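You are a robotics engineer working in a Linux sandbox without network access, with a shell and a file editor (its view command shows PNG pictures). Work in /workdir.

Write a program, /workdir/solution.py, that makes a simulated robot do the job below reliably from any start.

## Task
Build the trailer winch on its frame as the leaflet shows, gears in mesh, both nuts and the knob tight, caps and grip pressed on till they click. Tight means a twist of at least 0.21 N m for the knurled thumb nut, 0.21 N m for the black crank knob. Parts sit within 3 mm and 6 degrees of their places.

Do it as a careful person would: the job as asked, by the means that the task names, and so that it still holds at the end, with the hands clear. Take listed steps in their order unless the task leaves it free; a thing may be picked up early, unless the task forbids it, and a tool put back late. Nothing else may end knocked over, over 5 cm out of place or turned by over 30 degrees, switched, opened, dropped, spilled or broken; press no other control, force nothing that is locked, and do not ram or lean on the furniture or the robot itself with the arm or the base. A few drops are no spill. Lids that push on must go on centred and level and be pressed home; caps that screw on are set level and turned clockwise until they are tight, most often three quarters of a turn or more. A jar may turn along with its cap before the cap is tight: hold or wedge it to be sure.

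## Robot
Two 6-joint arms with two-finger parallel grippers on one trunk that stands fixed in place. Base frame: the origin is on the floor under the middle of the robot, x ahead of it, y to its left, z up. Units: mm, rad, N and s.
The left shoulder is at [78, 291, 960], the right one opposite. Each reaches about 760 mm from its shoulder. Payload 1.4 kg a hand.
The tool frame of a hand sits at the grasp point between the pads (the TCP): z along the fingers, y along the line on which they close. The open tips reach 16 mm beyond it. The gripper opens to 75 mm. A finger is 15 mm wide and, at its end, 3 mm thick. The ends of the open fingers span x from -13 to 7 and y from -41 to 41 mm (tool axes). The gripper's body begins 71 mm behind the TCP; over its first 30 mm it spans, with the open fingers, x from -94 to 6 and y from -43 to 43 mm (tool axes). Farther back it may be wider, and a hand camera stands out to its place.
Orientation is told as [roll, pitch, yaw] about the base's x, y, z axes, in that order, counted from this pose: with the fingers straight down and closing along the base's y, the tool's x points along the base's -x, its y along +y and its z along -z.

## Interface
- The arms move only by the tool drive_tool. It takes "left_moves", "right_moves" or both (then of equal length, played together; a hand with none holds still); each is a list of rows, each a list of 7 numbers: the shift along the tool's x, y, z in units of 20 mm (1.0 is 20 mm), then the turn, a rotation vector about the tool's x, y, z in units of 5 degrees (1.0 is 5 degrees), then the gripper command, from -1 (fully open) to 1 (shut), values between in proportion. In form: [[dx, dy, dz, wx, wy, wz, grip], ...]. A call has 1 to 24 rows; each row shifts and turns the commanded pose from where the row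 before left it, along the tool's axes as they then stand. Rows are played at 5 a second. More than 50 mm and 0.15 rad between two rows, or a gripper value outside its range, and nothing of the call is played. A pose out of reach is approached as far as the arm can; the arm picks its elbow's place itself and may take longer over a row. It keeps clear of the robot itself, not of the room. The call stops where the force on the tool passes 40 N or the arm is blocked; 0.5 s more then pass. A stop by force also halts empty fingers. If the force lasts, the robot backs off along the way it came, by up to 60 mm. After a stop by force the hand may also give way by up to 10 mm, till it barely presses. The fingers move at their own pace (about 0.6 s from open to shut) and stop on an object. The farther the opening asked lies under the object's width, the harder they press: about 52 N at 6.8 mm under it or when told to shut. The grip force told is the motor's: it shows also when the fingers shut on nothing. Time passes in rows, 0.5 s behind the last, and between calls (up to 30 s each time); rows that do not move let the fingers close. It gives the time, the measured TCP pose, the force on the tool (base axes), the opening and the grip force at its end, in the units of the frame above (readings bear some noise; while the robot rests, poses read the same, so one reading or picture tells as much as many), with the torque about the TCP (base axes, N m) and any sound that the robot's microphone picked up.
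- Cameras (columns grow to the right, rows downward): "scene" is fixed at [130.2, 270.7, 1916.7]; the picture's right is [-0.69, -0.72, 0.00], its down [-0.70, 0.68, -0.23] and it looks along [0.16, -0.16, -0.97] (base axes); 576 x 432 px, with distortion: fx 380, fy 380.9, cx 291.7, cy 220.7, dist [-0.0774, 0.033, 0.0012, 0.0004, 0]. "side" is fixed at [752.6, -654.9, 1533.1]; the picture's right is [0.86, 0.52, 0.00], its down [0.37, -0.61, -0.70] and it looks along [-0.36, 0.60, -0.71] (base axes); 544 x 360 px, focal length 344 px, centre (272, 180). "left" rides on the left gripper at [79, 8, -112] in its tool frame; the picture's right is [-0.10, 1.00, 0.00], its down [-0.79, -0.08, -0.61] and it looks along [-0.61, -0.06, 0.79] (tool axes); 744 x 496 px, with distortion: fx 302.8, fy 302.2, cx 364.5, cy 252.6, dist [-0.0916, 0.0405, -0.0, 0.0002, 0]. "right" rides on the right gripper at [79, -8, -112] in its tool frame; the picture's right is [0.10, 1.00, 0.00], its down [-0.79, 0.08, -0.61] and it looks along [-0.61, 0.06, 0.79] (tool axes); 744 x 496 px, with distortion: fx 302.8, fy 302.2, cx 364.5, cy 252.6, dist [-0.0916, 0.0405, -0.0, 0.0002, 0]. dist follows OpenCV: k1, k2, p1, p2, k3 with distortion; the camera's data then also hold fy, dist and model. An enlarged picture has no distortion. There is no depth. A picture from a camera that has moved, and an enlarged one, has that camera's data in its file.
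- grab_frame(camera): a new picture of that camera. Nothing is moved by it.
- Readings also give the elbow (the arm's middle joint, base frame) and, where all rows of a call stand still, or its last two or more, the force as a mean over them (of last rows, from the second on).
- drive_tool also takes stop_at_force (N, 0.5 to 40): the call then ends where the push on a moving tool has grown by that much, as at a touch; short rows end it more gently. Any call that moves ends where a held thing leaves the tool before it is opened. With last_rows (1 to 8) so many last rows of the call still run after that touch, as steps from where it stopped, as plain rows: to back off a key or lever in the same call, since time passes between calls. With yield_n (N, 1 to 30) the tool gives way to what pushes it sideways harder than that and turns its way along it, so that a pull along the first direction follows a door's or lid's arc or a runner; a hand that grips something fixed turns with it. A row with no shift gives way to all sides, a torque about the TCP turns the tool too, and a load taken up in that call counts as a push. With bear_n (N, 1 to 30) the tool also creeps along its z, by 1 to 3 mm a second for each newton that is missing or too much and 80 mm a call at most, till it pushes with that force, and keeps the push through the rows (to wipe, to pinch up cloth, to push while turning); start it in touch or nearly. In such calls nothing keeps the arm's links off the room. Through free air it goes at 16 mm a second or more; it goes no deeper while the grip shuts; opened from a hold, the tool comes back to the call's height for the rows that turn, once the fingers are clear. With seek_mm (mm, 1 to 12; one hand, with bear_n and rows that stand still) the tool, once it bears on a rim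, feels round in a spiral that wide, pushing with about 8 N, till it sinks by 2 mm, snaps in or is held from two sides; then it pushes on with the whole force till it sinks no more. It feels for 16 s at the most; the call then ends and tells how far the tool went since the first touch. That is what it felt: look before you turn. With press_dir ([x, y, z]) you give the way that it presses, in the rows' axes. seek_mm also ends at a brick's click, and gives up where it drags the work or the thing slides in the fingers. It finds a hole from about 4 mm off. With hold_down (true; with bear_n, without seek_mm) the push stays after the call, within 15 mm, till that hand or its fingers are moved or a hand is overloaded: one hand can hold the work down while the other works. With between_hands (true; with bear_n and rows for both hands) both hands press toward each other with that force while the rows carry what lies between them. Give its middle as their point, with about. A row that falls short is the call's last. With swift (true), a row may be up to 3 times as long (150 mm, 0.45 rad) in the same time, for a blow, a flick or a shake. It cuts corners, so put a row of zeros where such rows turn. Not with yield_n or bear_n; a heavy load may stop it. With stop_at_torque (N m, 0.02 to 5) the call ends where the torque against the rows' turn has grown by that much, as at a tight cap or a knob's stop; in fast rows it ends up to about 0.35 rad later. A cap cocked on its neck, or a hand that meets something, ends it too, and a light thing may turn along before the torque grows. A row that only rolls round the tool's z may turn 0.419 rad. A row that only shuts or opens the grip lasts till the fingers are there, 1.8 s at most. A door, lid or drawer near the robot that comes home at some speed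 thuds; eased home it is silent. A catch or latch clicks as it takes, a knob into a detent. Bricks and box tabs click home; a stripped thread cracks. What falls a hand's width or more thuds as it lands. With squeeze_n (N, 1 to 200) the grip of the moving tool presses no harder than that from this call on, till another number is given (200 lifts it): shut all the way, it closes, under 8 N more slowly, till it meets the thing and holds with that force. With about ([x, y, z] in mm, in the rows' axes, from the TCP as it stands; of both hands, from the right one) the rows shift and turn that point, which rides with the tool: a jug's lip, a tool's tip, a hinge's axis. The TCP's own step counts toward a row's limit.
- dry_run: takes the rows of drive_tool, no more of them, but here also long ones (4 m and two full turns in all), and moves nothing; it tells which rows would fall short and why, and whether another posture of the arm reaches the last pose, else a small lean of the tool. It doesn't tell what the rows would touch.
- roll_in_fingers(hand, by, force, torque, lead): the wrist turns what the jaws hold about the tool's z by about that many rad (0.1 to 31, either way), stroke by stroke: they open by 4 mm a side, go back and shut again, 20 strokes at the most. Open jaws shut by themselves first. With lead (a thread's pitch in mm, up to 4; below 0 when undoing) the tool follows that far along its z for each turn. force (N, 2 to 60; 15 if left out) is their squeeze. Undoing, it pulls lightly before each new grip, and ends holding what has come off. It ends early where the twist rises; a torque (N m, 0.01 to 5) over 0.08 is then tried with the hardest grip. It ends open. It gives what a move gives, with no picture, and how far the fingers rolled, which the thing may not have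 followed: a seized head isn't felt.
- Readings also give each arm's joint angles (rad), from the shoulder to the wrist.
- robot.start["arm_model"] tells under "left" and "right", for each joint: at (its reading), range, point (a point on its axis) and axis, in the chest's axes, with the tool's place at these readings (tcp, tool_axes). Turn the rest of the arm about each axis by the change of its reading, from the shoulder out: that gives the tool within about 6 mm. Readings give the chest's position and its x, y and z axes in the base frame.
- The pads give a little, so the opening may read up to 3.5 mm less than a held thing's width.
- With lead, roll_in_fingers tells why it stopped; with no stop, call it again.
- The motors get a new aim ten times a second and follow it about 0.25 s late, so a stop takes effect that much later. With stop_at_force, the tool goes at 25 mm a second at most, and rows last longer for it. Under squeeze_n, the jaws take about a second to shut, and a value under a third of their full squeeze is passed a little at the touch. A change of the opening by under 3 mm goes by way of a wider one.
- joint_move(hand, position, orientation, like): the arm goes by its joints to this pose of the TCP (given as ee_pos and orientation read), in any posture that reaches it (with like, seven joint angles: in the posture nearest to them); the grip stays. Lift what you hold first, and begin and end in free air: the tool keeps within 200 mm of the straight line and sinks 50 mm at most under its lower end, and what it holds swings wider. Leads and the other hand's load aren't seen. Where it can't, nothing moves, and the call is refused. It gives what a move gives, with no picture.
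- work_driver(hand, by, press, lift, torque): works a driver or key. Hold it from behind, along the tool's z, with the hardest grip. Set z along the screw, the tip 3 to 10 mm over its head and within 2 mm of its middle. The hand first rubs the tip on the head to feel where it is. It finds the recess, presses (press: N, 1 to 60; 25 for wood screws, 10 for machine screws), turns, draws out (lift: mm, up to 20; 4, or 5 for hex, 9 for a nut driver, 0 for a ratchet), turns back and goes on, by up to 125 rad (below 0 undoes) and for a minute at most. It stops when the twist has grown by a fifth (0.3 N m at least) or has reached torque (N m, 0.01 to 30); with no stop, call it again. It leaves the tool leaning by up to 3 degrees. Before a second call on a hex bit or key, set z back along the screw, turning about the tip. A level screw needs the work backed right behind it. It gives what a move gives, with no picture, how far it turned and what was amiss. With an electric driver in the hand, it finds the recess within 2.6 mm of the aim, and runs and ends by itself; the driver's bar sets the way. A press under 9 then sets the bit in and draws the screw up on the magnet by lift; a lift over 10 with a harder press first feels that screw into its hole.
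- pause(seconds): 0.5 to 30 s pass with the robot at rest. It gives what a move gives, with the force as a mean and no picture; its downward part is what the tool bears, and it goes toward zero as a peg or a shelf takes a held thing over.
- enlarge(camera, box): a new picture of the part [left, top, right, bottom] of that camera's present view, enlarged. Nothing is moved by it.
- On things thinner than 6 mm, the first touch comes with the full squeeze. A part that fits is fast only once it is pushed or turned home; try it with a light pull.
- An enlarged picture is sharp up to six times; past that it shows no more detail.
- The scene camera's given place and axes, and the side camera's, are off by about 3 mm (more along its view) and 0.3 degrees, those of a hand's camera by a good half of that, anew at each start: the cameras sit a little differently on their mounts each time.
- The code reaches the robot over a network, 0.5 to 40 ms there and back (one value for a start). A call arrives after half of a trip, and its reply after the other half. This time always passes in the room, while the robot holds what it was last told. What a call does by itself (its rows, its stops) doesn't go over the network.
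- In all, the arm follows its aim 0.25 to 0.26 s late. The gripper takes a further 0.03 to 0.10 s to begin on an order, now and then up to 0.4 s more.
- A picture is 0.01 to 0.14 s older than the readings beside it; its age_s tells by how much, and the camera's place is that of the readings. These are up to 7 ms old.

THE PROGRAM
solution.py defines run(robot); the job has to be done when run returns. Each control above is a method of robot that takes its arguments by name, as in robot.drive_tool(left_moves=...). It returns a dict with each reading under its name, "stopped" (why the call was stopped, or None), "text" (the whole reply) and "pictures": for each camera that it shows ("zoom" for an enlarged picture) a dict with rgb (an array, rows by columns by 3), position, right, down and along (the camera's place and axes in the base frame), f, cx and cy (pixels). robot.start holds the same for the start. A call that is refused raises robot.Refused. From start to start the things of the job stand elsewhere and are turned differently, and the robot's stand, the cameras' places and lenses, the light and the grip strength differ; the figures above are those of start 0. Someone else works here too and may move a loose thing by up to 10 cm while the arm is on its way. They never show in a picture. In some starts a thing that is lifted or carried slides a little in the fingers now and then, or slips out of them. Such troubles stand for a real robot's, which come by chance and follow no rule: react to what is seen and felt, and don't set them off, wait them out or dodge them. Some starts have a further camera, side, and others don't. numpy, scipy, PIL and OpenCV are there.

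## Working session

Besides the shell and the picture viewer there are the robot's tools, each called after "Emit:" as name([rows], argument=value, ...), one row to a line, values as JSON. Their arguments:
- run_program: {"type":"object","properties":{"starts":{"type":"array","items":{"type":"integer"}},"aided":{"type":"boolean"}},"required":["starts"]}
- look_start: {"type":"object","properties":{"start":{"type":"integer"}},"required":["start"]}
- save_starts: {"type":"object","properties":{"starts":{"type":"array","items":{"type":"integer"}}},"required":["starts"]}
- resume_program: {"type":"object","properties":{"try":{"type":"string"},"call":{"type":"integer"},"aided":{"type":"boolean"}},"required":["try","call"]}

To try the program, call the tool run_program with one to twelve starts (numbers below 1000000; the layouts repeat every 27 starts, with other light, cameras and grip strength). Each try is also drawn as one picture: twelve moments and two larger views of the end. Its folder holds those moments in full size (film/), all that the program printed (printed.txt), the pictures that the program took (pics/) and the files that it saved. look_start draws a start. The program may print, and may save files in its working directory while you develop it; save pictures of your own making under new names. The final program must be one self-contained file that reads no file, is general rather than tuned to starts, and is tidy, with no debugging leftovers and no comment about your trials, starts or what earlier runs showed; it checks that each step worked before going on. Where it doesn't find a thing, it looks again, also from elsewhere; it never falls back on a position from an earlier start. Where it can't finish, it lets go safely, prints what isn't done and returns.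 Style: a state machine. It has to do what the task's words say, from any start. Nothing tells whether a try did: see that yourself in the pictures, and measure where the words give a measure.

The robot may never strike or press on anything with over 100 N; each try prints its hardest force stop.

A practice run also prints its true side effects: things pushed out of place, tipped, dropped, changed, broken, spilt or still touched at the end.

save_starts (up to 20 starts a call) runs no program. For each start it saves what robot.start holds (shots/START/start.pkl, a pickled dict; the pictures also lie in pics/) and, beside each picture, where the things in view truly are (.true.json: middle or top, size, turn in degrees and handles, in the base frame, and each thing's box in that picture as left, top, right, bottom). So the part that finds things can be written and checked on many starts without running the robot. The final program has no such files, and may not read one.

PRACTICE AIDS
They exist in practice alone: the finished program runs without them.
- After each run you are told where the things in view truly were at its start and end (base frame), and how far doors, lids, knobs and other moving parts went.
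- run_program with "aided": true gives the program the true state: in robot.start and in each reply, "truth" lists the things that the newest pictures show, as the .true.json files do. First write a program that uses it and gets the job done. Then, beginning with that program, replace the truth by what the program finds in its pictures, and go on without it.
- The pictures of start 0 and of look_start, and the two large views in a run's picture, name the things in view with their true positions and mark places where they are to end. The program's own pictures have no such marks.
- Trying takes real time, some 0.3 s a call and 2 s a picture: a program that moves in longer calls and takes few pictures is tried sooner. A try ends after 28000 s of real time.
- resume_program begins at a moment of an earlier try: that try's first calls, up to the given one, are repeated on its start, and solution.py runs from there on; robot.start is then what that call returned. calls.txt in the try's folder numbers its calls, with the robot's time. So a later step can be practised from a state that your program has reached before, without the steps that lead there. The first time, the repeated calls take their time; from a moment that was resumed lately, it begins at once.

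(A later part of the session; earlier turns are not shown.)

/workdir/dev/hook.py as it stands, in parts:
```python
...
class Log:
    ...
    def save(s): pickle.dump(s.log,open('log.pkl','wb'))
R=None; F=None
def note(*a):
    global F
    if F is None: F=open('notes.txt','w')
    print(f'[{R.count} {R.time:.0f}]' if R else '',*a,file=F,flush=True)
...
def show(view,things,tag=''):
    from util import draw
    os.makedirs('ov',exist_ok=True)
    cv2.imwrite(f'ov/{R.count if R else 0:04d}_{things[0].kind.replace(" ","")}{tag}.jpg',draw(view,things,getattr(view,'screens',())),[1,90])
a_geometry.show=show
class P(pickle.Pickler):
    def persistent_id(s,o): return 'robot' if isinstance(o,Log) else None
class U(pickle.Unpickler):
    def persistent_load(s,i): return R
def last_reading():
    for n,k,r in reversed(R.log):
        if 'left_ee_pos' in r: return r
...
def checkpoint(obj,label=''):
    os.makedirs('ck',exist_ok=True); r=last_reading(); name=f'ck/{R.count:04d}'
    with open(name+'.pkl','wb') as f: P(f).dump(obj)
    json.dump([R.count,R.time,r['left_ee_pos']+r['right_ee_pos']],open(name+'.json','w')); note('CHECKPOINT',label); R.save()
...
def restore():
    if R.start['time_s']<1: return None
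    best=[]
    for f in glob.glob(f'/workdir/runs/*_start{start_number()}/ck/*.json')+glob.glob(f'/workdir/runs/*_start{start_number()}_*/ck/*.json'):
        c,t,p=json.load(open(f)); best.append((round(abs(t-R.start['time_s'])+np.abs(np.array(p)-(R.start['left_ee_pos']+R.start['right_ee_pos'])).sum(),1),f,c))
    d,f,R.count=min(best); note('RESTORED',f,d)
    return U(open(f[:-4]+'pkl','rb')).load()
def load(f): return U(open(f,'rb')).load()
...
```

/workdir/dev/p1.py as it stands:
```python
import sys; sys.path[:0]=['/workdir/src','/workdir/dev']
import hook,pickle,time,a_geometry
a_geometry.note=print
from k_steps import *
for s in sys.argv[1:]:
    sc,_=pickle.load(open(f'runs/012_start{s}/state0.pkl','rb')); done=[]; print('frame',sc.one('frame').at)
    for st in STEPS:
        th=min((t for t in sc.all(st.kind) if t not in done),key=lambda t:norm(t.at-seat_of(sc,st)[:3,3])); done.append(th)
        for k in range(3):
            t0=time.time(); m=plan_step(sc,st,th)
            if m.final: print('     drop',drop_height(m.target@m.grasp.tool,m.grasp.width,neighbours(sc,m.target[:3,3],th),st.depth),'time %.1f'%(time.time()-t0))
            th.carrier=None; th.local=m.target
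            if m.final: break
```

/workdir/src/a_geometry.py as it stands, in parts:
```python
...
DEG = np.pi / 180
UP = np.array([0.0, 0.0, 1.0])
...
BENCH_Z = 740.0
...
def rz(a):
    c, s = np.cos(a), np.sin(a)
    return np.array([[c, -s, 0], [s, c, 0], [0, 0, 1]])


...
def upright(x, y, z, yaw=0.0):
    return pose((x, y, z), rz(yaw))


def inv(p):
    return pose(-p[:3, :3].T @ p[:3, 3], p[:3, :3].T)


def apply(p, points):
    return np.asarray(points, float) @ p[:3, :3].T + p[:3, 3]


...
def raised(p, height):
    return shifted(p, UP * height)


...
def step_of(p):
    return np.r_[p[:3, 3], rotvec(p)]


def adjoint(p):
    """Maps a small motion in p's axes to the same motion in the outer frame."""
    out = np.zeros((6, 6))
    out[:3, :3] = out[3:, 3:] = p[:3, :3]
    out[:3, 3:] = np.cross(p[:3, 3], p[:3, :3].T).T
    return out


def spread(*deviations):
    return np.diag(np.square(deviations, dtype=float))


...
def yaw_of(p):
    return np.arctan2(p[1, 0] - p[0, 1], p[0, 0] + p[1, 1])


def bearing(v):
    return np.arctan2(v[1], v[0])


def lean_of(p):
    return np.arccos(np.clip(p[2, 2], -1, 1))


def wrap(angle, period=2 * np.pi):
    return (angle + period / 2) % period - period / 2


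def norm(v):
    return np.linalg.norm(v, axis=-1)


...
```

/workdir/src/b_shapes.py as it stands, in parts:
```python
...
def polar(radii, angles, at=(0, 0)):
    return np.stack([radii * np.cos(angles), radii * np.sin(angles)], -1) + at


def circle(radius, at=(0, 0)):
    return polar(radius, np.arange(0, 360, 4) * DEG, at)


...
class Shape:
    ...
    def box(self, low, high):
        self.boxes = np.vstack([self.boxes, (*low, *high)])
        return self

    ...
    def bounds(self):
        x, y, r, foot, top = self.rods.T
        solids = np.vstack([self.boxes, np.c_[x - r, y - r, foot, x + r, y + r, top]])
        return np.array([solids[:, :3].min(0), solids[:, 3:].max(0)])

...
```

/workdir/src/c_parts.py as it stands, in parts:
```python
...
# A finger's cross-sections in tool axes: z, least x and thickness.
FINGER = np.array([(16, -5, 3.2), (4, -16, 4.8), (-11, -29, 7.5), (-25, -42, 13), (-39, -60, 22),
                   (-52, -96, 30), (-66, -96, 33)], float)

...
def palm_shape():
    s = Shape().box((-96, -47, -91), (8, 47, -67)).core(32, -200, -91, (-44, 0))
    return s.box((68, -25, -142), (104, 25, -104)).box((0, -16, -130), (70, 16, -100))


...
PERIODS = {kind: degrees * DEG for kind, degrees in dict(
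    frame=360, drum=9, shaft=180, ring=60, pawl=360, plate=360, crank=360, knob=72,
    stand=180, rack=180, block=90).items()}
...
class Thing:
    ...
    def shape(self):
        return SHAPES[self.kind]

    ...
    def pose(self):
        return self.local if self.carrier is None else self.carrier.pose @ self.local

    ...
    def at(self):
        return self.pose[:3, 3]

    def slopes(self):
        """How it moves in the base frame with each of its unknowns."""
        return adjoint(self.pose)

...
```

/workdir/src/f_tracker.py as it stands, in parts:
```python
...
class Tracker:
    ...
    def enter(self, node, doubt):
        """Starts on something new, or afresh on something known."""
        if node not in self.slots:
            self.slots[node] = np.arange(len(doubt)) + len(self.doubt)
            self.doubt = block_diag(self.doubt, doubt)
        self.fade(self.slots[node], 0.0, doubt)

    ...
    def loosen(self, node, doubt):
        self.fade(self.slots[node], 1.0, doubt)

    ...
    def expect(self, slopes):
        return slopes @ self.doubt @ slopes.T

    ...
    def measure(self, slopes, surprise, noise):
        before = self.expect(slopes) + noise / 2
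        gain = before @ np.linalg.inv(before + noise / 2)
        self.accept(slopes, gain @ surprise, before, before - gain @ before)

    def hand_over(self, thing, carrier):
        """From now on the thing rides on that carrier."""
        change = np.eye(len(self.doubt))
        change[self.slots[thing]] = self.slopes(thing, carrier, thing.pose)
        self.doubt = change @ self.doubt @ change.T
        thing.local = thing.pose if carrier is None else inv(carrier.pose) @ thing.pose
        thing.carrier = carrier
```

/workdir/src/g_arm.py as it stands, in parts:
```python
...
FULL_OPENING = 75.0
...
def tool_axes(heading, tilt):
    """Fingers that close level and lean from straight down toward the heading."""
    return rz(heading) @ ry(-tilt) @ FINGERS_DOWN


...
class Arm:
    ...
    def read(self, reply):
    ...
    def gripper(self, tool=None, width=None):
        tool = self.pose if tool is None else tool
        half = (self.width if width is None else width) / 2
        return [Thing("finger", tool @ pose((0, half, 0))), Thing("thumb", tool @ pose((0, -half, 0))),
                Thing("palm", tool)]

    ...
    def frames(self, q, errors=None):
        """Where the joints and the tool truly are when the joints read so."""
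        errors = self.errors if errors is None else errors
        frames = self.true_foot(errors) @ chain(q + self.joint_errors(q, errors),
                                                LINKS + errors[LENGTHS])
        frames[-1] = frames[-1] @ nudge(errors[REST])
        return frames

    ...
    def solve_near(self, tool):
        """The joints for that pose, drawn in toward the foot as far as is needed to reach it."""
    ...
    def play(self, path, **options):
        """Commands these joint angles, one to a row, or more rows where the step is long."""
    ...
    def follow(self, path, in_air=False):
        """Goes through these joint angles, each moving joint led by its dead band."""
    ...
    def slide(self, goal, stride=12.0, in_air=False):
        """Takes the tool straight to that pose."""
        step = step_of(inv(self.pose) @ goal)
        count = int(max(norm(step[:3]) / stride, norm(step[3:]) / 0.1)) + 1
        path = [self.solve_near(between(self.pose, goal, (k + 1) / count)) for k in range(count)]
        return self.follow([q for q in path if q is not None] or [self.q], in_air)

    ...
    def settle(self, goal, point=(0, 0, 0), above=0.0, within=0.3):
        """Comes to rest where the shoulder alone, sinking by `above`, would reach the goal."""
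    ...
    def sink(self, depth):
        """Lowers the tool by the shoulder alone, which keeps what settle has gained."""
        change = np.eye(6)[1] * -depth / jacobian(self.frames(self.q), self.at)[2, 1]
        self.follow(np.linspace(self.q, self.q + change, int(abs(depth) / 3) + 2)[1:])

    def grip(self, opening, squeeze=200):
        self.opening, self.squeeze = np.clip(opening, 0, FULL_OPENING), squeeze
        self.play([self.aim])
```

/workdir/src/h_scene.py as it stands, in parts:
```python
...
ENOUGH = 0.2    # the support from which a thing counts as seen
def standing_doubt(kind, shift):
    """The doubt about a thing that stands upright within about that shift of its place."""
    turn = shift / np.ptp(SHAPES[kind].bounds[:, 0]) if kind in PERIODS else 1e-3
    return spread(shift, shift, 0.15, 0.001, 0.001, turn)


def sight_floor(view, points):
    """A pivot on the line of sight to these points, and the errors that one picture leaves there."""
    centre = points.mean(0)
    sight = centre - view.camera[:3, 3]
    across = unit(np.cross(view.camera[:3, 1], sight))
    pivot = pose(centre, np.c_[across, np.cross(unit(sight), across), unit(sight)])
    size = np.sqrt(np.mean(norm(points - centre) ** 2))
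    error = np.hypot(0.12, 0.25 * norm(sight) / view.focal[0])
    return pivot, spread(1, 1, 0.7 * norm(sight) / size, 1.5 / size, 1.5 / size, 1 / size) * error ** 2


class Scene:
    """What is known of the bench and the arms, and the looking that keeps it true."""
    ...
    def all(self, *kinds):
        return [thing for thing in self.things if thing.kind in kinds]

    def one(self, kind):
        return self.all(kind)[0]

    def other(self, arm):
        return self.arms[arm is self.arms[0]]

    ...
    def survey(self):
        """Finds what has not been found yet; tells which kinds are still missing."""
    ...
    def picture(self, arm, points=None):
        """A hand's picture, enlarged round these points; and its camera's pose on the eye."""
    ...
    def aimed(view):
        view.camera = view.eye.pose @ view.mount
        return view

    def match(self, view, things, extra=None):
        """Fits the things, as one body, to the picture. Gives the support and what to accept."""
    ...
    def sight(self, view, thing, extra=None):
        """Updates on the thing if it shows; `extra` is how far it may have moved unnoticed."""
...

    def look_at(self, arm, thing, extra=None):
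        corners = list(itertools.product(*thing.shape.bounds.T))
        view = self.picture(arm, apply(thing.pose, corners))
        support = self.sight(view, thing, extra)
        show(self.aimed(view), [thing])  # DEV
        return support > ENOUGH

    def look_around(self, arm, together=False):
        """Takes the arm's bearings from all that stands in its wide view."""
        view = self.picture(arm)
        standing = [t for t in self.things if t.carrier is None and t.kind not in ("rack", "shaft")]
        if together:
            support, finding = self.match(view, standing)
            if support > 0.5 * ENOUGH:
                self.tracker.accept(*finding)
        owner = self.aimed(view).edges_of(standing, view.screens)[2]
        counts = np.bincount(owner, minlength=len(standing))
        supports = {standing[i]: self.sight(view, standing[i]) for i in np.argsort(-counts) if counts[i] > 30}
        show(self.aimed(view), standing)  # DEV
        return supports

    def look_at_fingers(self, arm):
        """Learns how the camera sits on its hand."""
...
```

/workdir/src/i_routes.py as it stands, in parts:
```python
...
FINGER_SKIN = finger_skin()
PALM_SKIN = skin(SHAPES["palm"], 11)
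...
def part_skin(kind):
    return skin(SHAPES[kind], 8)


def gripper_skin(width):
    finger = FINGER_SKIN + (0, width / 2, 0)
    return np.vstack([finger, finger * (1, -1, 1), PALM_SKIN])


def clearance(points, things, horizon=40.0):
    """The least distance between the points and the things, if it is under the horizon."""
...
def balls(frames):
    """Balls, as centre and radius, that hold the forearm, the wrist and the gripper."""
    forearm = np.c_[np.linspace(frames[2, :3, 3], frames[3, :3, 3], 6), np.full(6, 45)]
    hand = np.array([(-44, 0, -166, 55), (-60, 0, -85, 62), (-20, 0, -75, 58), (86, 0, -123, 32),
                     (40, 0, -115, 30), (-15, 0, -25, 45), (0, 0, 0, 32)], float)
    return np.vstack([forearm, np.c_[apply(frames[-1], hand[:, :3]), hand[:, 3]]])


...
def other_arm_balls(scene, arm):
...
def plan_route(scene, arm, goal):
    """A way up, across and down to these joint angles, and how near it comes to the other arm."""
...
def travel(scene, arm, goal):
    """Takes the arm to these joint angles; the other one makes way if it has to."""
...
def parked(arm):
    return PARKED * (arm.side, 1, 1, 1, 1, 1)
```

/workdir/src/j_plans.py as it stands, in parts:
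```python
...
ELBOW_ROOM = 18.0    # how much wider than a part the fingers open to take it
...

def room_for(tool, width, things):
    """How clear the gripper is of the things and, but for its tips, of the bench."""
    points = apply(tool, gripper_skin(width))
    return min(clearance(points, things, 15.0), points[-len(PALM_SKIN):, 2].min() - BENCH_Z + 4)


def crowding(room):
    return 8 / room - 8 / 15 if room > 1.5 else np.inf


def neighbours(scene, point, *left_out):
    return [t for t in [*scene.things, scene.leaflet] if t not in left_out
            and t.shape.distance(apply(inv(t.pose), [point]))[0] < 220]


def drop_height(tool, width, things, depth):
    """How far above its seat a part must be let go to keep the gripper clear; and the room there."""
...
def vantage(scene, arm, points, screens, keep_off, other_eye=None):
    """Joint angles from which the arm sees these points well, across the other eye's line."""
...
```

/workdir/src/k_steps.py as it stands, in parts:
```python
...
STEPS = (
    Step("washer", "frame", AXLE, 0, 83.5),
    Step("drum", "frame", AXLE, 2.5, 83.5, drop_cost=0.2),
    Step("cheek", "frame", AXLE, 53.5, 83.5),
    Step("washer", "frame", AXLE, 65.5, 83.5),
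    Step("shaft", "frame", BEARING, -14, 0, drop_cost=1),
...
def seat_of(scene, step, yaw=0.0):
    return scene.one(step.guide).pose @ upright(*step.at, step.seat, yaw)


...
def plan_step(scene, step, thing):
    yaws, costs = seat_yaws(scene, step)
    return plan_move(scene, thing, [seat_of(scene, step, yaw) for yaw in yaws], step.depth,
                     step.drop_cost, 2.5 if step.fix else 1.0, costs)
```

```bash
cd /workdir
python3 - <<'E'
s=open('src/c_parts.py').read()
s=s.replace('''(-25, -42, 13), (-39, -60, 22),
                   (-52, -96, 30), (-66, -96, 33)]''','''(-25, -42, 12.5), (-39, -60, 17.5),
                   (-50, -96, 22.5), (-66, -96, 23)]''').replace("box((-96, -47, -91), (8, 47, -67))","box((-95, -44, -91), (7, 44, -66))")
open('src/c_parts.py','w').write(s)
s=open('src/j_plans.py').read()
a=s.index('def room_for'); b=s.index('def crowding')
s=s[:a]+'''def room_for(tool, width, things):
    """How clear the gripper is of the bench and the things, but for what is under its very tips."""
    points = apply(tool, gripper_skin(width))
    tips = points[:len(FINGER_SKIN), 2].min()
    points[:-len(PALM_SKIN), 2] = np.maximum(points[:-len(PALM_SKIN), 2], tips + 4)
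    return min(clearance(points, things, 15.0), points[-len(PALM_SKIN):, 2].min() - BENCH_Z + 4)


'''+s[b:]
open('src/j_plans.py','w').write(s)
s=open('src/f_tracker.py').read()
a=s.index('    def hand_over')
s=s[:a]+'''    def hand_over(self, thing, carrier, place=None):
        """From now on the thing rides on that carrier, where it is or at a new place."""
        place = thing.pose if place is None else place
        change = np.eye(len(self.doubt))
        change[self.slots[thing]] = self.slopes(thing, carrier, place)
        self.doubt = change @ self.doubt @ change.T
        thing.local = place if carrier is None else inv(carrier.pose) @ place
        thing.carrier = carrier
'''
open('src/f_tracker.py','w').write(s)
s=open('src/h_scene.py').read()
a=s.index('    def look_at(self'); b=s.index('    def look_around')
s=s[:a]+'''    def find_turn(self, view, thing):
        """Turns the thing's model about its axis until it fits the picture best."""
        period, start = PERIODS[thing.kind], thing.pose
        count = int(period / (12 * DEG)) + 1
        self.tracker.loosen(thing, spread(0, 0, 0, 0, 0, period / count / 3))
        tries = []
        for yaw in np.arange(count) * period / count:
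            self.tracker.hand_over(thing, thing.carrier, start @ pose(axes=rz(wrap(yaw, period))))
            tries.append((self.match(view, [thing])[0], thing.pose))
        self.tracker.hand_over(thing, thing.carrier, max(tries, key=lambda t: t[0])[1])

    def look_at(self, arm, thing, extra=None, any_turn=False):
        view = self.picture(arm, corners_of(thing))
        if any_turn:
            self.find_turn(view, thing)
        support = self.sight(view, thing, extra)
        show(self.aimed(view), [thing])  # DEV
        return support > ENOUGH

'''+s[b:]
s=s.replace('''def sight_floor''','''def corners_of(thing):
    return apply(thing.pose, list(itertools.product(*thing.shape.bounds.T)))


def sight_floor''')
open('src/h_scene.py','w').write(s)
s=open('dev/hook.py').read()
s=s.replace("    os.makedirs('ov',exist_ok=True)\n","""    os.makedirs('ov',exist_ok=True)
    if R and R.truth and len(things)<6:
        for t in things:
            G=[g for g in R.truth if NAMES.get(t.kind,'#') in g['name']]
            if G:
                o={'pawl':-13,'crank':56}.get(t.kind,0); c=a_geometry.apply(t.pose,(o,0,t.shape.height/2)); g=min(G,key=lambda g:np.linalg.norm(c-g['centre']))
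                from c_parts import PERIODS
                note('     TRUTH',t.kind,'err',c-g['centre'],'yaw %.1f'%(np.degrees(a_geometry.wrap(a_geometry.yaw_of(t.pose)-np.radians(g['yaw']),PERIODS[t.kind])) if t.kind in PERIODS else 0),g['centre'],g['foot_top_z'],'lean %.1f'%np.degrees(a_geometry.lean_of(t.pose)))
""")
s+="""NAMES={'washer':'washer','drum':'strap drum','cheek':'cheek','shaft':'pinion','ring':'ratchet','pawl':'red pawl','tube':'tube','plate':'side plate','bush':'bush','crank':'winch crank','nut':'thumb nut','knob':'knob','yellow cap':'yellow'}
"""
open('dev/hook.py','w').write(s)
import json; print(json.load(open('shots/0/pics/000_scene.true.json'))['things'][0])
E
cat > src/l_skills.py <<'E'
from k_steps import *

# ------------------------------------------------------------------ skills

SQUEEZE = 30
SLID = spread(2.5, 2.5, 2.5, 0.08, 0.08, 0.08)    # how far a part may slide in the fingers


class Lost(Exception):
    """A part is not where it was believed to be."""


def headroom(scene, thing, place):
    """How far above that place the thing is clear of all that stands close by."""
    outline = apply(place, part_skin(thing.kind))[::4] * (1, 1, 0)
    outline = np.vstack([outline, np.c_[circle(25, place[:2, 3])[::8], np.zeros(12)]])
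    things = neighbours(scene, place[:3, 3], thing, scene.leaflet)
    for height in range(160, 0, -10):
        if clearance(outline + UP * (place[2, 3] + height), things) < 12:
            return height + 10
    return 10


def take(scene, thing, grasp):
    """Grips the thing where it stands."""
    arm = grasp.arm
    arm.opening = min(grasp.width + ELBOW_ROOM, FULL_OPENING)
    hover = max(thing.shape.height - grasp.tool[2, 3] + 38, 30)
    travel(scene, arm, arm.solve_near(raised(thing.pose @ grasp.tool, hover)))
    if not scene.look_at(arm, thing, standing_doubt(thing.kind, 3)):
        raise Lost
    arm.slide(raised(thing.pose @ grasp.tool, 3), in_air=True)
    if not scene.look_at(arm, thing):
        arm.slide(raised(arm.pose, hover))
        raise Lost
    goal = thing.pose @ grasp.tool
    arm.settle(goal, above=1.5, within=0.5)
    arm.sink(arm.at[2] - goal[2, 3])
    note("  take err", apply(inv(goal), arm.at))
    arm.grip(0, SQUEEZE)
    note("  width", arm.width, "of", grasp.width, arm.reply[f"{arm.hand}_grip_force"], apply(inv(goal), arm.at))
    if abs(arm.width + 1 - grasp.width) > 4.5:
        arm.grip(grasp.width + ELBOW_ROOM)
        arm.slide(raised(arm.pose, hover))
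        raise Lost
    attach(scene, arm, thing, grasp)


def attach(scene, arm, thing, grasp):
    """Notes that the pads have centred the thing between them and carry it."""
    tracker = scene.tracker
    tracker.hand_over(thing, arm)
    between_pads = thing.pose @ grasp.tool
    carry = adjoint(inv(grasp.tool))
    tracker.loosen(thing, carry @ spread(0.5, 2, 0.5, 0.02, 0.015, 0.02) @ carry.T)
    tracker.measure(tracker.slopes(thing, arm, between_pads)[1:2],
                    -apply(inv(arm.pose), between_pads[:3, 3])[1:2], spread(0.4))
    arm.held = thing


def let_go(scene, arm, carrier, spare=10.0):
    thing, arm.held = arm.held, None
    scene.tracker.hand_over(thing, carrier)
    arm.play([arm.q])
    arm.grip(arm.width + spare)


def set_down(scene, arm, place):
    thing = arm.held
    travel(scene, arm, arm.solve_near(raised(place, 25) @ inv(thing.local)))
    scene.look_around(arm)
    if not scene.look_at(arm, thing, SLID):
        raise Lost
    goal = place @ inv(thing.local)
    arm.slide(raised(goal, 4))
    arm.sink(arm.at[2] - goal[2, 3] + 1)
    let_go(scene, arm, None, ELBOW_ROOM)
    thing.local = upright(*thing.at[:2], BENCH_Z, yaw_of(thing.pose))
    scene.tracker.enter(thing, standing_doubt(thing.kind, 1.5))
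    arm.slide(raised(arm.pose, thing.shape.height + 15))


class Fitting:
    """Puts the part in one hand on its pin while the other hand's camera looks on."""

    def __init__(self, scene, arm, step, target):
        self.scene, self.arm, self.step, self.thing = scene, arm, step, arm.held
        self.helper, self.guide = scene.other(arm), scene.one(step.guide)
        self.yaw = yaw_of(inv(self.guide.pose) @ target)
        self.over = max(headroom(scene, self.thing, self.place(0)), step.depth + 15)

    def place(self, height):
        return seat_of(self.scene, self.step, self.yaw) @ pose(UP * height)

    def tool(self, height):
        return self.place(height) @ inv(self.thing.local)

    @property
    def height(self):
        return apply(inv(self.place(0)), self.thing.at)[2]

    def approach(self):
        scene, arm = self.scene, self.arm
        travel(scene, arm, arm.solve_near(self.tool(self.over)))
        mouth = self.tool(self.step.depth + 4)
        radius = min(self.thing.shape.bounds[1, 1], 14)
        points = apply(self.place(self.step.depth),
                       [(*p, z) for r, z in ((4, -3), (radius, 5), (radius, 14)) for p in circle(r)[::9]])
        keep_off = np.vstack([balls(arm.frames(arm.solve_near(self.tool(height))))
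                              for height in (0, self.over / 2, self.over + 20)])
        screens = [t for t in scene.things if t not in (self.thing, self.guide)] + arm.gripper(mouth)
        q = vantage(scene, self.helper, points, screens, keep_off, (mouth @ arm.mount)[:3, 3])
        self.helper.opening = FULL_OPENING
        if q is not None:
            self.helper.follow(plan_route(scene, self.helper, q)[0], in_air=True)
        elif self.helper.width < FULL_OPENING - 5:
            self.helper.grip(FULL_OPENING)

    def look(self, *arms):
        """Sees the part and the top of its pin in the same pictures."""
        scene, seen = self.scene, False
        for arm in arms:
            pin = apply(self.place(self.step.depth), list(itertools.product((-12, 12), (-12, 12), (-25, 5))))
            view = scene.picture(arm, np.vstack([pin, corners_of(self.thing)]))
            for fixed in dict.fromkeys([scene.one("frame"), self.guide]):
                scene.sight(view, fixed)
            seen |= scene.sight(view, self.thing, SLID) > ENOUGH
            show(scene.aimed(view), [self.thing, self.guide])  # DEV
        note("  off", step_of(inv(self.place(self.step.depth)) @ self.thing.pose) * (1, 1, 1, 57.3, 57.3, 57.3), "sd",
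             np.sqrt(np.diag(scene.tracker.expect(scene.tracker.slopes(self.thing, self.guide, self.thing.pose))))[:3])
        if not seen:
            raise Lost

    def line_up(self):
        arm, depth = self.arm, self.step.depth
        self.look(arm, self.helper)
        arm.slide(self.tool(depth + 6))
        for _ in range(3):
            arm.settle(self.tool(depth - 1), self.thing.local[:3, 3], above=5.5)
            before = self.tool(depth - 1)
            self.look(arm, self.helper)
            if norm((before - self.tool(depth - 1))[:2] @ self.thing.local[:, 3]) < 1.0:
                break
        arm.settle(self.tool(depth - 1), self.thing.local[:3, 3], above=5.5)

    def report(self, tag):  # DEV
        note("  " + tag, step_of(inv(self.place(0)) @ self.thing.pose) * (1, 1, 1, 57.3, 57.3, 57.3),  # DEV
             self.arm.reply[f"{self.arm.hand}_contact_force"], self.arm.width)  # DEV

    def wiggle(self, height, radius, twist=0.0):
        """Leans on the part and stirs it, so that it finds its way down."""
        arm, path = self.arm, []
        for angle in np.arange(16) * np.pi / 4:
            stir = upright(*polar(radius * min(1, 0.4 + angle / 8), angle), 0, twist * np.sin(angle / 2))
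            path.append(arm.solve_near(self.place(height) @ stir @ inv(self.thing.local)))
        arm.follow([*path, arm.solve_near(self.tool(height))])

    def lower(self, height, slack):
        """Goes down to that height over the seat; tells whether it got within the slack of it."""
        twist = 6 * DEG if self.thing.kind in ("shaft", "crank", "ring") else 0.0
        self.arm.slide(self.tool(height), 6)
        self.report("lowered")  # DEV
        for radius in (1.5, 3.0):
            if self.height < height + slack:
                break
            self.wiggle(self.height - 4, radius, twist * radius / 1.5)
            self.arm.slide(self.tool(height), 6)
            self.report("wiggled")  # DEV
        return self.height < height + slack

    def insert(self):
        """Tells whether the part went down as far as the gripper can follow it."""
        arm, depth = self.arm, self.step.depth
        things = neighbours(self.scene, self.place(0)[:3, 3], self.thing)
        drop = min(drop_height(self.tool(0), arm.width, things, depth)[0], max(depth - 6, 0))
        self.report("lined up")  # DEV
        arm.sink(self.height - depth + 3)
        self.report("sunk")  # DEV
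        if self.step.fix:
            return self.lower(max(depth - 8, 0), 6)
        if depth - drop > 20 and not self.lower(depth - 12, 6):
            return False
        return self.lower(drop - 0.5, 3)

    def release(self):
        let_go(self.scene, self.arm, self.guide)
        self.arm.slide(raised(self.arm.pose, max(self.over - self.height, 25)))

    def check(self):
        """Looks where the part has come to rest; tells whether it is home."""
        scene, thing = self.scene, self.thing
        fell = max(self.height, 0)
        thing.local = upright(*self.step.at, self.step.seat, yaw_of(thing.local))
        scene.tracker.enter(thing, spread(0.4, 0.4, 0.7, 0.01, 0.01, 0.03))
        extra = spread(0.3, 0.3, 3 + fell / 2.5, 0.03, 0.03, 0.1)
        seen = [scene.look_at(arm, thing, extra, thing.kind == "drum") for arm in (self.arm, self.helper)]
        self.report("CHECK " + thing.kind + str(seen))  # DEV
        return any(seen) and self.height < 2
E
cat > solution.py <<'E'
import sys; sys.path.insert(0,'/workdir/dev')
import hook,os,pickle,json,traceback
from l_skills import *
def run(robot):
    robot=hook.attach(robot)
    try:
        st=hook.restore()
        if st is None:
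            sc=Scene(robot); done=[]
            for a in sc.arms: a.opening=40; travel(sc,a,parked(a))
            note('missing',sc.survey()); fr=sc.one('frame')
            for a in sc.arms[::-1]:
                to=fr.at-a.foot[:3,3]; b=bearing(to)
                for k,(db,dh,t,z,r) in enumerate(((0,0,20,980,-90),(0.3,0.7,15,930,-60),(0.6,-0.7,25,930,-60))):
                    rr=np.clip(norm(to[:2])+r,300,480); bb=b+db*a.side
                    travel(sc,a,a.solve_near(pose((*polar(rr,bb,a.foot[:2,3]),z),tool_axes(bb+dh*a.side,t*DEG))))
                    if k==0: sc.look_at_fingers(a)
                    sc.look_around(a,True)
        else: sc,done=st
        for st in STEPS[len(done):8]:
            hook.checkpoint((sc,done),st.kind)
            th=min((t for t in sc.all(st.kind) if t not in done),key=lambda t:norm(t.at-seat_of(sc,st)[:3,3])); done.append(th)
            if st.kind=='shaft':
                a=sc.arms[1]; q=vantage(sc,a,apply(th.pose,[(*p,z) for p in circle(16)[::10] for z in (26,37,115)]),sc.things,other_arm_balls(sc,a))
                if q is not None: travel(sc,a,q)
                sc.look_at(a,th,any_turn=True)
            for k in range(3):
                m=plan_step(sc,st,th); a=m.grasp.arm
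                take(sc,th,m.grasp); a.slide(raised(a.pose,25),5); sc.look_at(a,th,SLID)
                if m.final: break
                set_down(sc,a,m.target)
            f=Fitting(sc,a,st,m.target); f.approach()
            for k in range(3):
                f.line_up()
                if f.insert(): break
                a.slide(f.tool(st.depth+12))
            f.release(); f.check()
        hook.checkpoint((sc,done),'end')
    except Exception: note(traceback.format_exc())
    finally: robot.save()
E
```

```text
{'name': 'nylon thrust washer', 'centre': [337.0, 473.0, 760.0], 'size': [30.0, 32.0, 3.0], 'yaw': -88.0, 'tilt': 0, 'foot_top_z': [759.0, 762.0], 'box': [190, 301, 201, 312]}
```

Emit:
run_program(starts=[0,1,2], aided=true)

```text
start 0: the program ran to its end; ended at 403 s after 280 calls; force stops 0; side effects: none; picture: runs/015_start0/film.png
truly, at the start (base frame, mm): nylon thrust washer middle [337.0, 473.0, 760.0], turned -88.0 degrees; nylon thrust washer middle [338.0, 417.0, 760.0], turned -88.0 degrees; geared strap drum middle [599.0, 124.0, 765.0], turned -6.0 degrees; drum cheek middle [596.0, 285.0, 746.0], turned -173.0 degrees; pinion shaft middle [559.0, -45.0, 809.0], turned -128.0 degrees; ratchet ring middle [322.0, 553.0, 745.0], turned -22.0 degrees; red pawl middle [623.0, -127.0, 745.0], turned 139.0 degrees; spacer tube middle [362.0, 1.0, 775.0], turned -31.0 degrees; spacer tube middle [401.0, -257.0, 775.0], turned 161.0 degrees; upper side plate middle [442.0, 514.0, 756.0], turned -78.0 degrees; bronze bush middle [365.0, 255.0, 746.0], turned 122.0 degrees; winch crank middle [493.0, -198.0, 765.0], turned -69.0 degrees; knurled thumb nut middle [433.0, -45.0, 747.0], turned -30.0 degrees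; knurled thumb nut middle [636.0, 4.0, 747.0], turned 112.0 degrees; black crank knob middle [553.0, -373.0, 748.0], turned 40.0 degrees; yellow pawl cap middle [442.0, -303.0, 746.0], turned -103.0 degrees
truly, at the end (base frame, mm): nylon thrust washer middle [359.0, 206.0, 741.0], turned -145.0 degrees; geared strap drum middle [470.0, 190.0, 792.0], turned -24.0 degrees; drum cheek middle [470.0, 190.0, 824.0], turned -173.0 degrees; pinion shaft middle [559.0, -45.0, 809.0], turned -128.0 degrees; ratchet ring middle [322.0, 553.0, 745.0], turned -22.0 degrees; red pawl middle [623.0, -127.0, 745.0], turned 139.0 degrees; spacer tube middle [362.0, 1.0, 775.0], turned -31.0 degrees; spacer tube middle [401.0, -257.0, 775.0], turned 161.0 degrees; upper side plate middle [442.0, 514.0, 756.0], turned -78.0 degrees; bronze bush middle [365.0, 255.0, 746.0], turned 122.0 degrees; winch crank middle [493.0, -198.0, 765.0], turned -69.0 degrees; knurled thumb nut middle [433.0, -45.0, 747.0], turned -30.0 degrees; knurled thumb nut middle [636.0, 4.0, 747.0], turned 112.0 degrees; black crank knob middle [553.0, -373.0, 748.0], turned 40.0 degrees; yellow pawl cap middle [442.0, -303.0, 746.0], turned -103.0 degrees; blue axle cap middle [317.0, -82.0, 747.0], turned 19.0 degrees

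start 1: the program ran to its end; ended at 223 s after 137 calls; force stops 0; side effects: none; picture: runs/015_start1/film.png
truly, at the start (base frame, mm): nylon thrust washer middle [352.0, 271.0, 760.0], turned -95.0 degrees; nylon thrust washer middle [347.0, 215.0, 760.0], turned -95.0 degrees; geared strap drum middle [343.0, 65.0, 765.0], turned -62.0 degrees; drum cheek middle [681.0, 391.0, 746.0], turned 65.0 degrees; pinion shaft middle [511.0, -220.0, 809.0], turned -80.0 degrees; ratchet ring middle [375.0, 466.0, 745.0], turned 110.0 degrees; red pawl middle [585.0, -145.0, 745.0], turned 159.0 degrees; spacer tube middle [328.0, -44.0, 775.0], turned -157.0 degrees; spacer tube middle [558.0, -380.0, 775.0], turned -124.0 degrees; upper side plate middle [453.0, 294.0, 756.0], turned -80.0 degrees; bronze bush middle [358.0, 385.0, 746.0], turned -43.0 degrees; winch crank middle [381.0, -380.0, 765.0], turned 151.0 degrees; knurled thumb nut middle [446.0, -255.0, 747.0], turned 63.0 degrees; knurled thumb nut middle [616.0, -388.0, 747.0], turned -17.0 degrees; black crank knob middle [626.0, -233.0, 748.0], turned 72.0 degrees; yellow pawl cap middle [385.0, -451.0, 746.0], turned -26.0 degrees
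truly, at the end (base frame, mm): nylon thrust washer middle [352.0, 271.0, 760.0], turned -95.0 degrees; nylon thrust washer middle [470.0, 40.0, 765.0], turned -148.0 degrees; geared strap drum middle [470.0, 40.0, 792.0], turned -48.0 degrees; drum cheek middle [721.0, 429.0, 746.0], turned 61.0 degrees; pinion shaft middle [511.0, -220.0, 809.0], turned -80.0 degrees; ratchet ring middle [375.0, 466.0, 745.0], turned 110.0 degrees; red pawl middle [585.0, -145.0, 745.0], turned 159.0 degrees; spacer tube middle [328.0, -44.0, 775.0], turned -157.0 degrees; spacer tube middle [558.0, -380.0, 775.0], turned -124.0 degrees; upper side plate middle [453.0, 294.0, 756.0], turned -80.0 degrees; bronze bush middle [358.0, 385.0, 746.0], turned -43.0 degrees; winch crank middle [381.0, -380.0, 765.0], turned 151.0 degrees; knurled thumb nut middle [446.0, -255.0, 747.0], turned 63.0 degrees; knurled thumb nut middle [616.0, -388.0, 747.0], turned -17.0 degrees; black crank knob middle [626.0, -233.0, 748.0], turned 72.0 degrees; yellow pawl cap middle [385.0, -451.0, 746.0], turned -26.0 degrees

start 2: the program ran to its end; ended at 466 s after 303 calls; force stops 0; side effects: none; picture: runs/015_start2/film.png
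truly, at the start (base frame, mm): nylon thrust washer middle [319.0, 336.0, 760.0], turned -114.0 degrees; nylon thrust washer middle [297.0, 285.0, 760.0], turned -114.0 degrees; geared strap drum middle [299.0, 80.0, 765.0], turned -43.0 degrees; drum cheek middle [602.0, 244.0, 746.0], turned 99.0 degrees; pinion shaft middle [488.0, -184.0, 809.0], turned -80.0 degrees; ratchet ring middle [269.0, 429.0, 745.0], turned 118.0 degrees; red pawl middle [576.0, -211.0, 745.0], turned -48.0 degrees; spacer tube middle [429.0, -391.0, 775.0], turned -121.0 degrees; spacer tube middle [615.0, -331.0, 775.0], turned 117.0 degrees; upper side plate middle [417.0, 343.0, 756.0], turned -103.0 degrees; bronze bush middle [361.0, 545.0, 746.0], turned 120.0 degrees; winch crank middle [376.0, -228.0, 765.0], turned -68.0 degrees; knurled thumb nut middle [529.0, -78.0, 747.0], turned -178.0 degrees; knurled thumb nut middle [441.0, -340.0, 747.0], turned -167.0 degrees; black crank knob middle [546.0, -370.0, 748.0], turned 76.0 degrees; yellow pawl cap middle [573.0, -481.0, 746.0], turned -137.0 degrees
truly, at the end (base frame, mm): nylon thrust washer middle [420.0, 40.0, 831.0], turned -114.0 degrees; nylon thrust washer middle [420.0, 40.0, 765.0], turned -131.0 degrees; geared strap drum middle [420.0, 40.0, 792.0], turned -30.0 degrees; drum cheek middle [420.0, 40.0, 824.0], turned 58.0 degrees; pinion shaft middle [420.0, -23.0, 813.0], turned 30.0 degrees; ratchet ring middle [269.0, 429.0, 745.0], turned 118.0 degrees; red pawl middle [576.0, -211.0, 745.0], turned -48.0 degrees; spacer tube middle [429.0, -391.0, 775.0], turned -121.0 degrees; spacer tube middle [615.0, -331.0, 775.0], turned 117.0 degrees; upper side plate middle [417.0, 343.0, 756.0], turned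 -103.0 degrees; bronze bush middle [361.0, 545.0, 746.0], turned 120.0 degrees; winch crank middle [376.0, -228.0, 765.0], turned -68.0 degrees; knurled thumb nut middle [529.0, -78.0, 747.0], turned -178.0 degrees; knurled thumb nut middle [441.0, -340.0, 747.0], turned -167.0 degrees; black crank knob middle [546.0, -370.0, 748.0], turned 76.0 degrees; yellow pawl cap middle [573.0, -481.0, 746.0], turned -137.0 degrees
```

```bash
cd /workdir && sed -n '/CHECKPOINT/,$p' runs/015_start0/notes.txt | head -90 | cut -c1-170
```

```text
[31 56] CHECKPOINT washer
[31 56] plan washer take 0.1 put 0.5 direct 0.6
[31 56]   -> left tilt 0 cost 0.6 True heading 90 -15 [337.76 418.38 759.  ] [470.04 191.37 763.31]
[31 56]   route left [25.] 17
[33 65]    fit ['washer'] 261 sup 0.56 odd 1.2 [-0.45 -1.04  0.15  0.32  0.36  0.12] 
[33 65]    fit ['washer'] 261 sup 0.56 odd 0.6 [-0.45 -1.04  0.15  0.32  0.36  0.11] wide
[33 65]      TRUTH washer err [-0.2   1.25  0.26] yaw 0.0 [338.0, 417.0, 760.0] [759.0, 762.0] lean 0.0
[35 67]    fit ['washer'] 261 sup 0.49 odd 18.6 [-1.27 -0.82 -0.33  0.11  0.27  0.31] 
[35 67]      TRUTH washer err [-0.23  1.13  0.27] yaw 0.0 [338.0, 417.0, 760.0] [759.0, 762.0] lean 0.0
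[36 69]   shake [ 0.6 -4.6  1.4  0.4 -0.1 -2.2]
[37 71]   shake [-0.8  1.3 -1.   0.8  3.2 -1.7]
[37 71]   step [ 0.4 -1.5  0.8] [ 5.4 12.9 11.9 11.8 10.6  6.9]
[38 72]   take err [-1.18 -0.62 -0.98]
[39 73]   width 31.0 of 32 30.9 [-0.88 -0.32 -0.89]
[41 75]    fit ['washer'] 232 sup 0.46 odd 3.9 [ 0.06  0.45 -0.56 -0.23 -2.04 -0.81] 
[41 75]    fit ['washer'] 232 sup 0.46 odd 0.3 [ 0.06  0.46 -0.68 -0.04 -2.08 -1.  ] wide
[41 75]      TRUTH washer err [-1.87  2.26 -0.81] yaw 0.0 [341.0, 417.0, 785.0] [782.0, 787.0] lean 1.6
[41 75]   route left [-1. -0.  8. 18. 40.] 23
[43 82]   vantage right moves 0.41
[43 82]   route right [40.] 12
[45 86]    fit ['frame'] 339 sup 0.61 odd 5.6 [-1.45  0.37  0.38  0.05 -0.34  0.04] 
[45 86]    fit ['washer'] 249 sup 0.41 odd 7.0 [ 0.37  0.18 -0.29 -0.26 -0.78 -0.4 ] 
[45 86]    fit ['washer'] 249 sup 0.41 odd 0.1 [ 0.4   0.17 -0.36 -0.24 -1.   -0.1 ] wide
[45 86]      TRUTH washer err [ 0.34  0.84 -0.67] yaw 0.0 [470.0, 191.0, 865.0] [863.0, 867.0] lean 0.6
[46 86]    fit ['frame'] 267 sup 0.44 odd 3.1 [-0.31  2.46  0.44  0.17 -0.04  0.11] 
[46 86]    fit ['washer'] 140 sup 0.50 odd 1.8 [ 0.16 -0.14 -0.99  0.48 -0.23 -0.83] 
[46 86]    fit ['washer'] 140 sup 0.50 odd 0.4 [ 0.1  -0.15 -1.91  0.53  0.13 -1.04] wide
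[46 86]      TRUTH washer err [ 0.3   0.87 -0.77] yaw 0.0 [470.0, 191.0, 865.0] [863.0, 867.0] lean 0.9
[46 86]   off [-0.53  0.15 16.16  0.56 -0.72 -0.04] sd [0.24 0.26 0.24]
[48 89]   shake [ 1.5  4.9  3.4 -4.7 -2.5  2.2]
[49 91]   shake [ 0.5  4.2 -0.9  2.4  1.4  1.1]
[50 93]   shake [-1.1  2.1  1.2 -0.5  1.5 -2.5]
[50 93]   step [-0.7  1.8  1.3] [ 5.4 13.  11.9 11.4 11.1  6.5]
[51 94]   step [-1.4 -3.7  3.2] [ 5.4 13.  11.9 11.4 11.1  6.5]
[52 95]   step [6.1 6.5 1.3] [ 5.4 13.  11.9 11.4 11.1  6.5]
[53 96]   step [-7.4 -4.1  1.2] [ 5.4 13.  11.9 11.4 11.1  6.5]
[55 97]    fit ['frame'] 272 sup 0.62 odd 3.4 [-0.39  0.3   0.11 -0.01 -0.29 -0.06] 
[55 97]    fit ['washer'] 234 sup 0.39 odd 1.3 [ 0.07  0.14 -0.29 -0.17 -0.28 -0.12] 
[55 97]    fit ['washer'] 234 sup 0.40 odd 0.1 [ 0.12  0.13 -0.33 -0.19 -0.74  0.68] wide
[55 97]      TRUTH washer err [-0.26  1.65 -0.62] yaw 0.0 [473.0, 188.0, 852.0] [850.0, 854.0] lean 1.2
[56 97]    fit ['frame'] 297 sup 0.47 odd 2.5 [-0.2  -0.01  0.14  0.23  0.05  0.06] 
[56 97]    fit ['washer'] 145 sup 0.47 odd 1.9 [-0.13 -0.13  1.23 -0.22 -0.5  -0.64] 
[56 97]    fit ['washer'] 145 sup 0.46 odd 0.3 [-0.15 -0.16  1.84 -0.36 -0.14 -0.6 ] wide
[56 97]      TRUTH washer err [-0.2   1.62 -0.75] yaw 0.0 [473.0, 188.0, 852.0] [850.0, 854.0] lean 1.4
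[56 97]   off [ 0.98  3.14  3.17  1.33 -0.32  0.06] sd [0.19 0.22 0.2 ]
[57 99]   shake [ 0.3 -4.3 -3.7  4.9 -0.5  1.1]
[58 101]   shake [-0.8 -1.1 -0.8 -7.1 -1.4  1. ]
[58 101]   step [ 7.6  3.7 -1.8] [ 5.4 13.  11.9 11.4 11.1  6.5]
[59 102]   step [ 0.2 -4.  -1.9] [ 5.4 13.  11.9 11.4 11.1  6.5]
[60 103]   step [-3.9  0.7 -1.9] [ 5.4 13.  11.9 11.4 11.1  6.5]
[61 104]   step [-2.1  2.9 -1.8] [ 5.4 13.  11.9 11.4 11.1  6.5]
[62 105]   lined up [-0.01  3.33 89.1   1.38  0.17 -0.23] [2.5, -0.8, 0.6] 31.0
[63 107]   sunk [ 0.39  1.76 85.38  0.64  0.06 -0.23] [-1.3, -0.9, -0.4] 31.0
[64 108]   lowered [-0.29 -0.2  74.    0.13  0.05 -0.17] [1.2, -0.2, 0.1] 31.0
[65 111]   lowered [ 0.59 -0.68 17.57 -0.06 -0.1  -0.18] [0.8, 0.5, 0.1] 31.0
[69 115]    fit ['washer'] 232 sup 0.56 odd 5.0 [-0.52 -1.27  0.26 -0.22 -0.98 -0.12] 
[69 115]    fit ['washer'] 232 sup 0.55 odd 4.3 [ 0.22 -1.33  1.11 -1.15 -4.07  8.15] wide
[69 115]      TRUTH washer err [-0.39  1.28 -0.84] yaw 0.0 [470.0, 190.0, 765.0] [764.0, 767.0] lean 0.4
[70 115]    fit ['washer'] 172 sup 0.53 odd 5.0 [-0.72  0.32  1.27 -0.52  0.19  0.26] 
[70 115]    fit ['washer'] 172 sup 0.53 odd 2.5 [-0.74  0.32  1.29 -0.57  0.59  0.04] wide
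[70 115]      TRUTH washer err [-0.01  0.94 -0.53] yaw 0.0 [470.0, 190.0, 765.0] [764.0, 767.0] lean 0.2
[70 115]   CHECK washer[np.True_, np.True_] [ 0.38  0.06 -0.1   0.06 -0.14 -0.21] [-2.9, 0.7, -1.7] 41.2
[70 115] CHECKPOINT drum
[70 115] plan drum take 0.0 put 0.0 direct 0.3
[70 115]   -> left tilt 30 cost 0.3 True heading 3 -15 [598.12 125.38 739.9 ] [470.03 191.32 765.82]
[70 115]   route left [22. 22. 29.] 7
[72 122]    fit ['drum'] 1634 sup 0.36 odd 11.9 [ 1.33 -0.58  2.6   0.29 -0.08  0.02] 
[72 122]    fit ['drum'] 1634 sup 0.36 odd 8.6 [ 1.33 -0.58  2.6   0.29 -0.08  0.02] wide
[72 122]      TRUTH drum err [-0.64  1.53  0.32] yaw 0.2 [599.0, 124.0, 765.0] [740.0, 791.0] lean 0.0
[74 124]    fit ['drum'] 1726 sup 0.34 odd 6.0 [ 0.1  -0.6   0.94  0.22 -0.14 -0.04] 
[74 124]      TRUTH drum err [-0.6   1.55  0.3 ] yaw 0.2 [599.0, 124.0, 765.0] [740.0, 791.0] lean 0.0
[75 125]   REPLY left hand out of reach, approached as far as the arm can: row 1 (row 1: the arm would meet the other arm; short by 4.0 mm and 0.0 rad)
[75 125]   shake [ -0.4 -10.   -3.3  -7.7  -1.1   0.4]
[76 126]   REPLY left hand out of reach, approached as far as the arm can: row 1 (row 1: the arm would meet the other arm; short by 11.0 mm and 0.017 rad)
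[76 126]   shake [ 0.1 -8.2 -7.1 -3.8 -2.   0.4]
[77 126]   REPLY left hand out of reach, approached as far as the arm can: row 1 (row 1: the arm would meet the other arm; short by 11.0 mm and 0.017 rad)
[77 126]   shake [ 0.1 -8.2 -7.1 -3.8 -2.   0.4]
[77 126]   step [11.   1.7 -0.4] [ 5.7 14.8 10.9 12.5 11.6  6.7]
[78 127]   step [ 6.1  4.5 -1.7] [ 5.7 14.8 10.9 12.5 11.6  6.7]
[79 128]   step [-3.5 -0.5 -2.8] [ 5.7 14.8 10.9 12.5 11.6  6.7]
[80 129]   step [10.7  0.8 -2.6] [ 5.7 14.8 10.9 12.5 11.6  6.7]
[82 131]   REPLY left hand out of reach, approached as far as the arm can: row 1 (row 1: the arm would meet the other arm; short by 11.0 mm and 0.017 rad)
[82 131]   take err [-3.76 -0.15 -4.26]
[83 132]   width 53.6 of 54 27.0 [-3.76  0.15 -4.25]
[85 134]    fit ['drum'] 1522 sup 0.32 odd 1.1 [-0.14  0.21  0.63 -0.57  0.13  0.04] 
[85 134]    fit ['drum'] 1522 sup 0.32 odd 0.1 [-0.14  0.21  0.63 -0.57  0.13  0.04] wide
[85 134]      TRUTH drum err [-0.36  1.15  0.47] yaw 0.3 [588.0, 128.0, 768.0] [739.0, 796.0] lean 2.3
[85 134]   route left [-2. -0.  5. 16. 30.] 12
[86 138]   vantage right moves 0.89
[86 138]   route right [40.] 12
```

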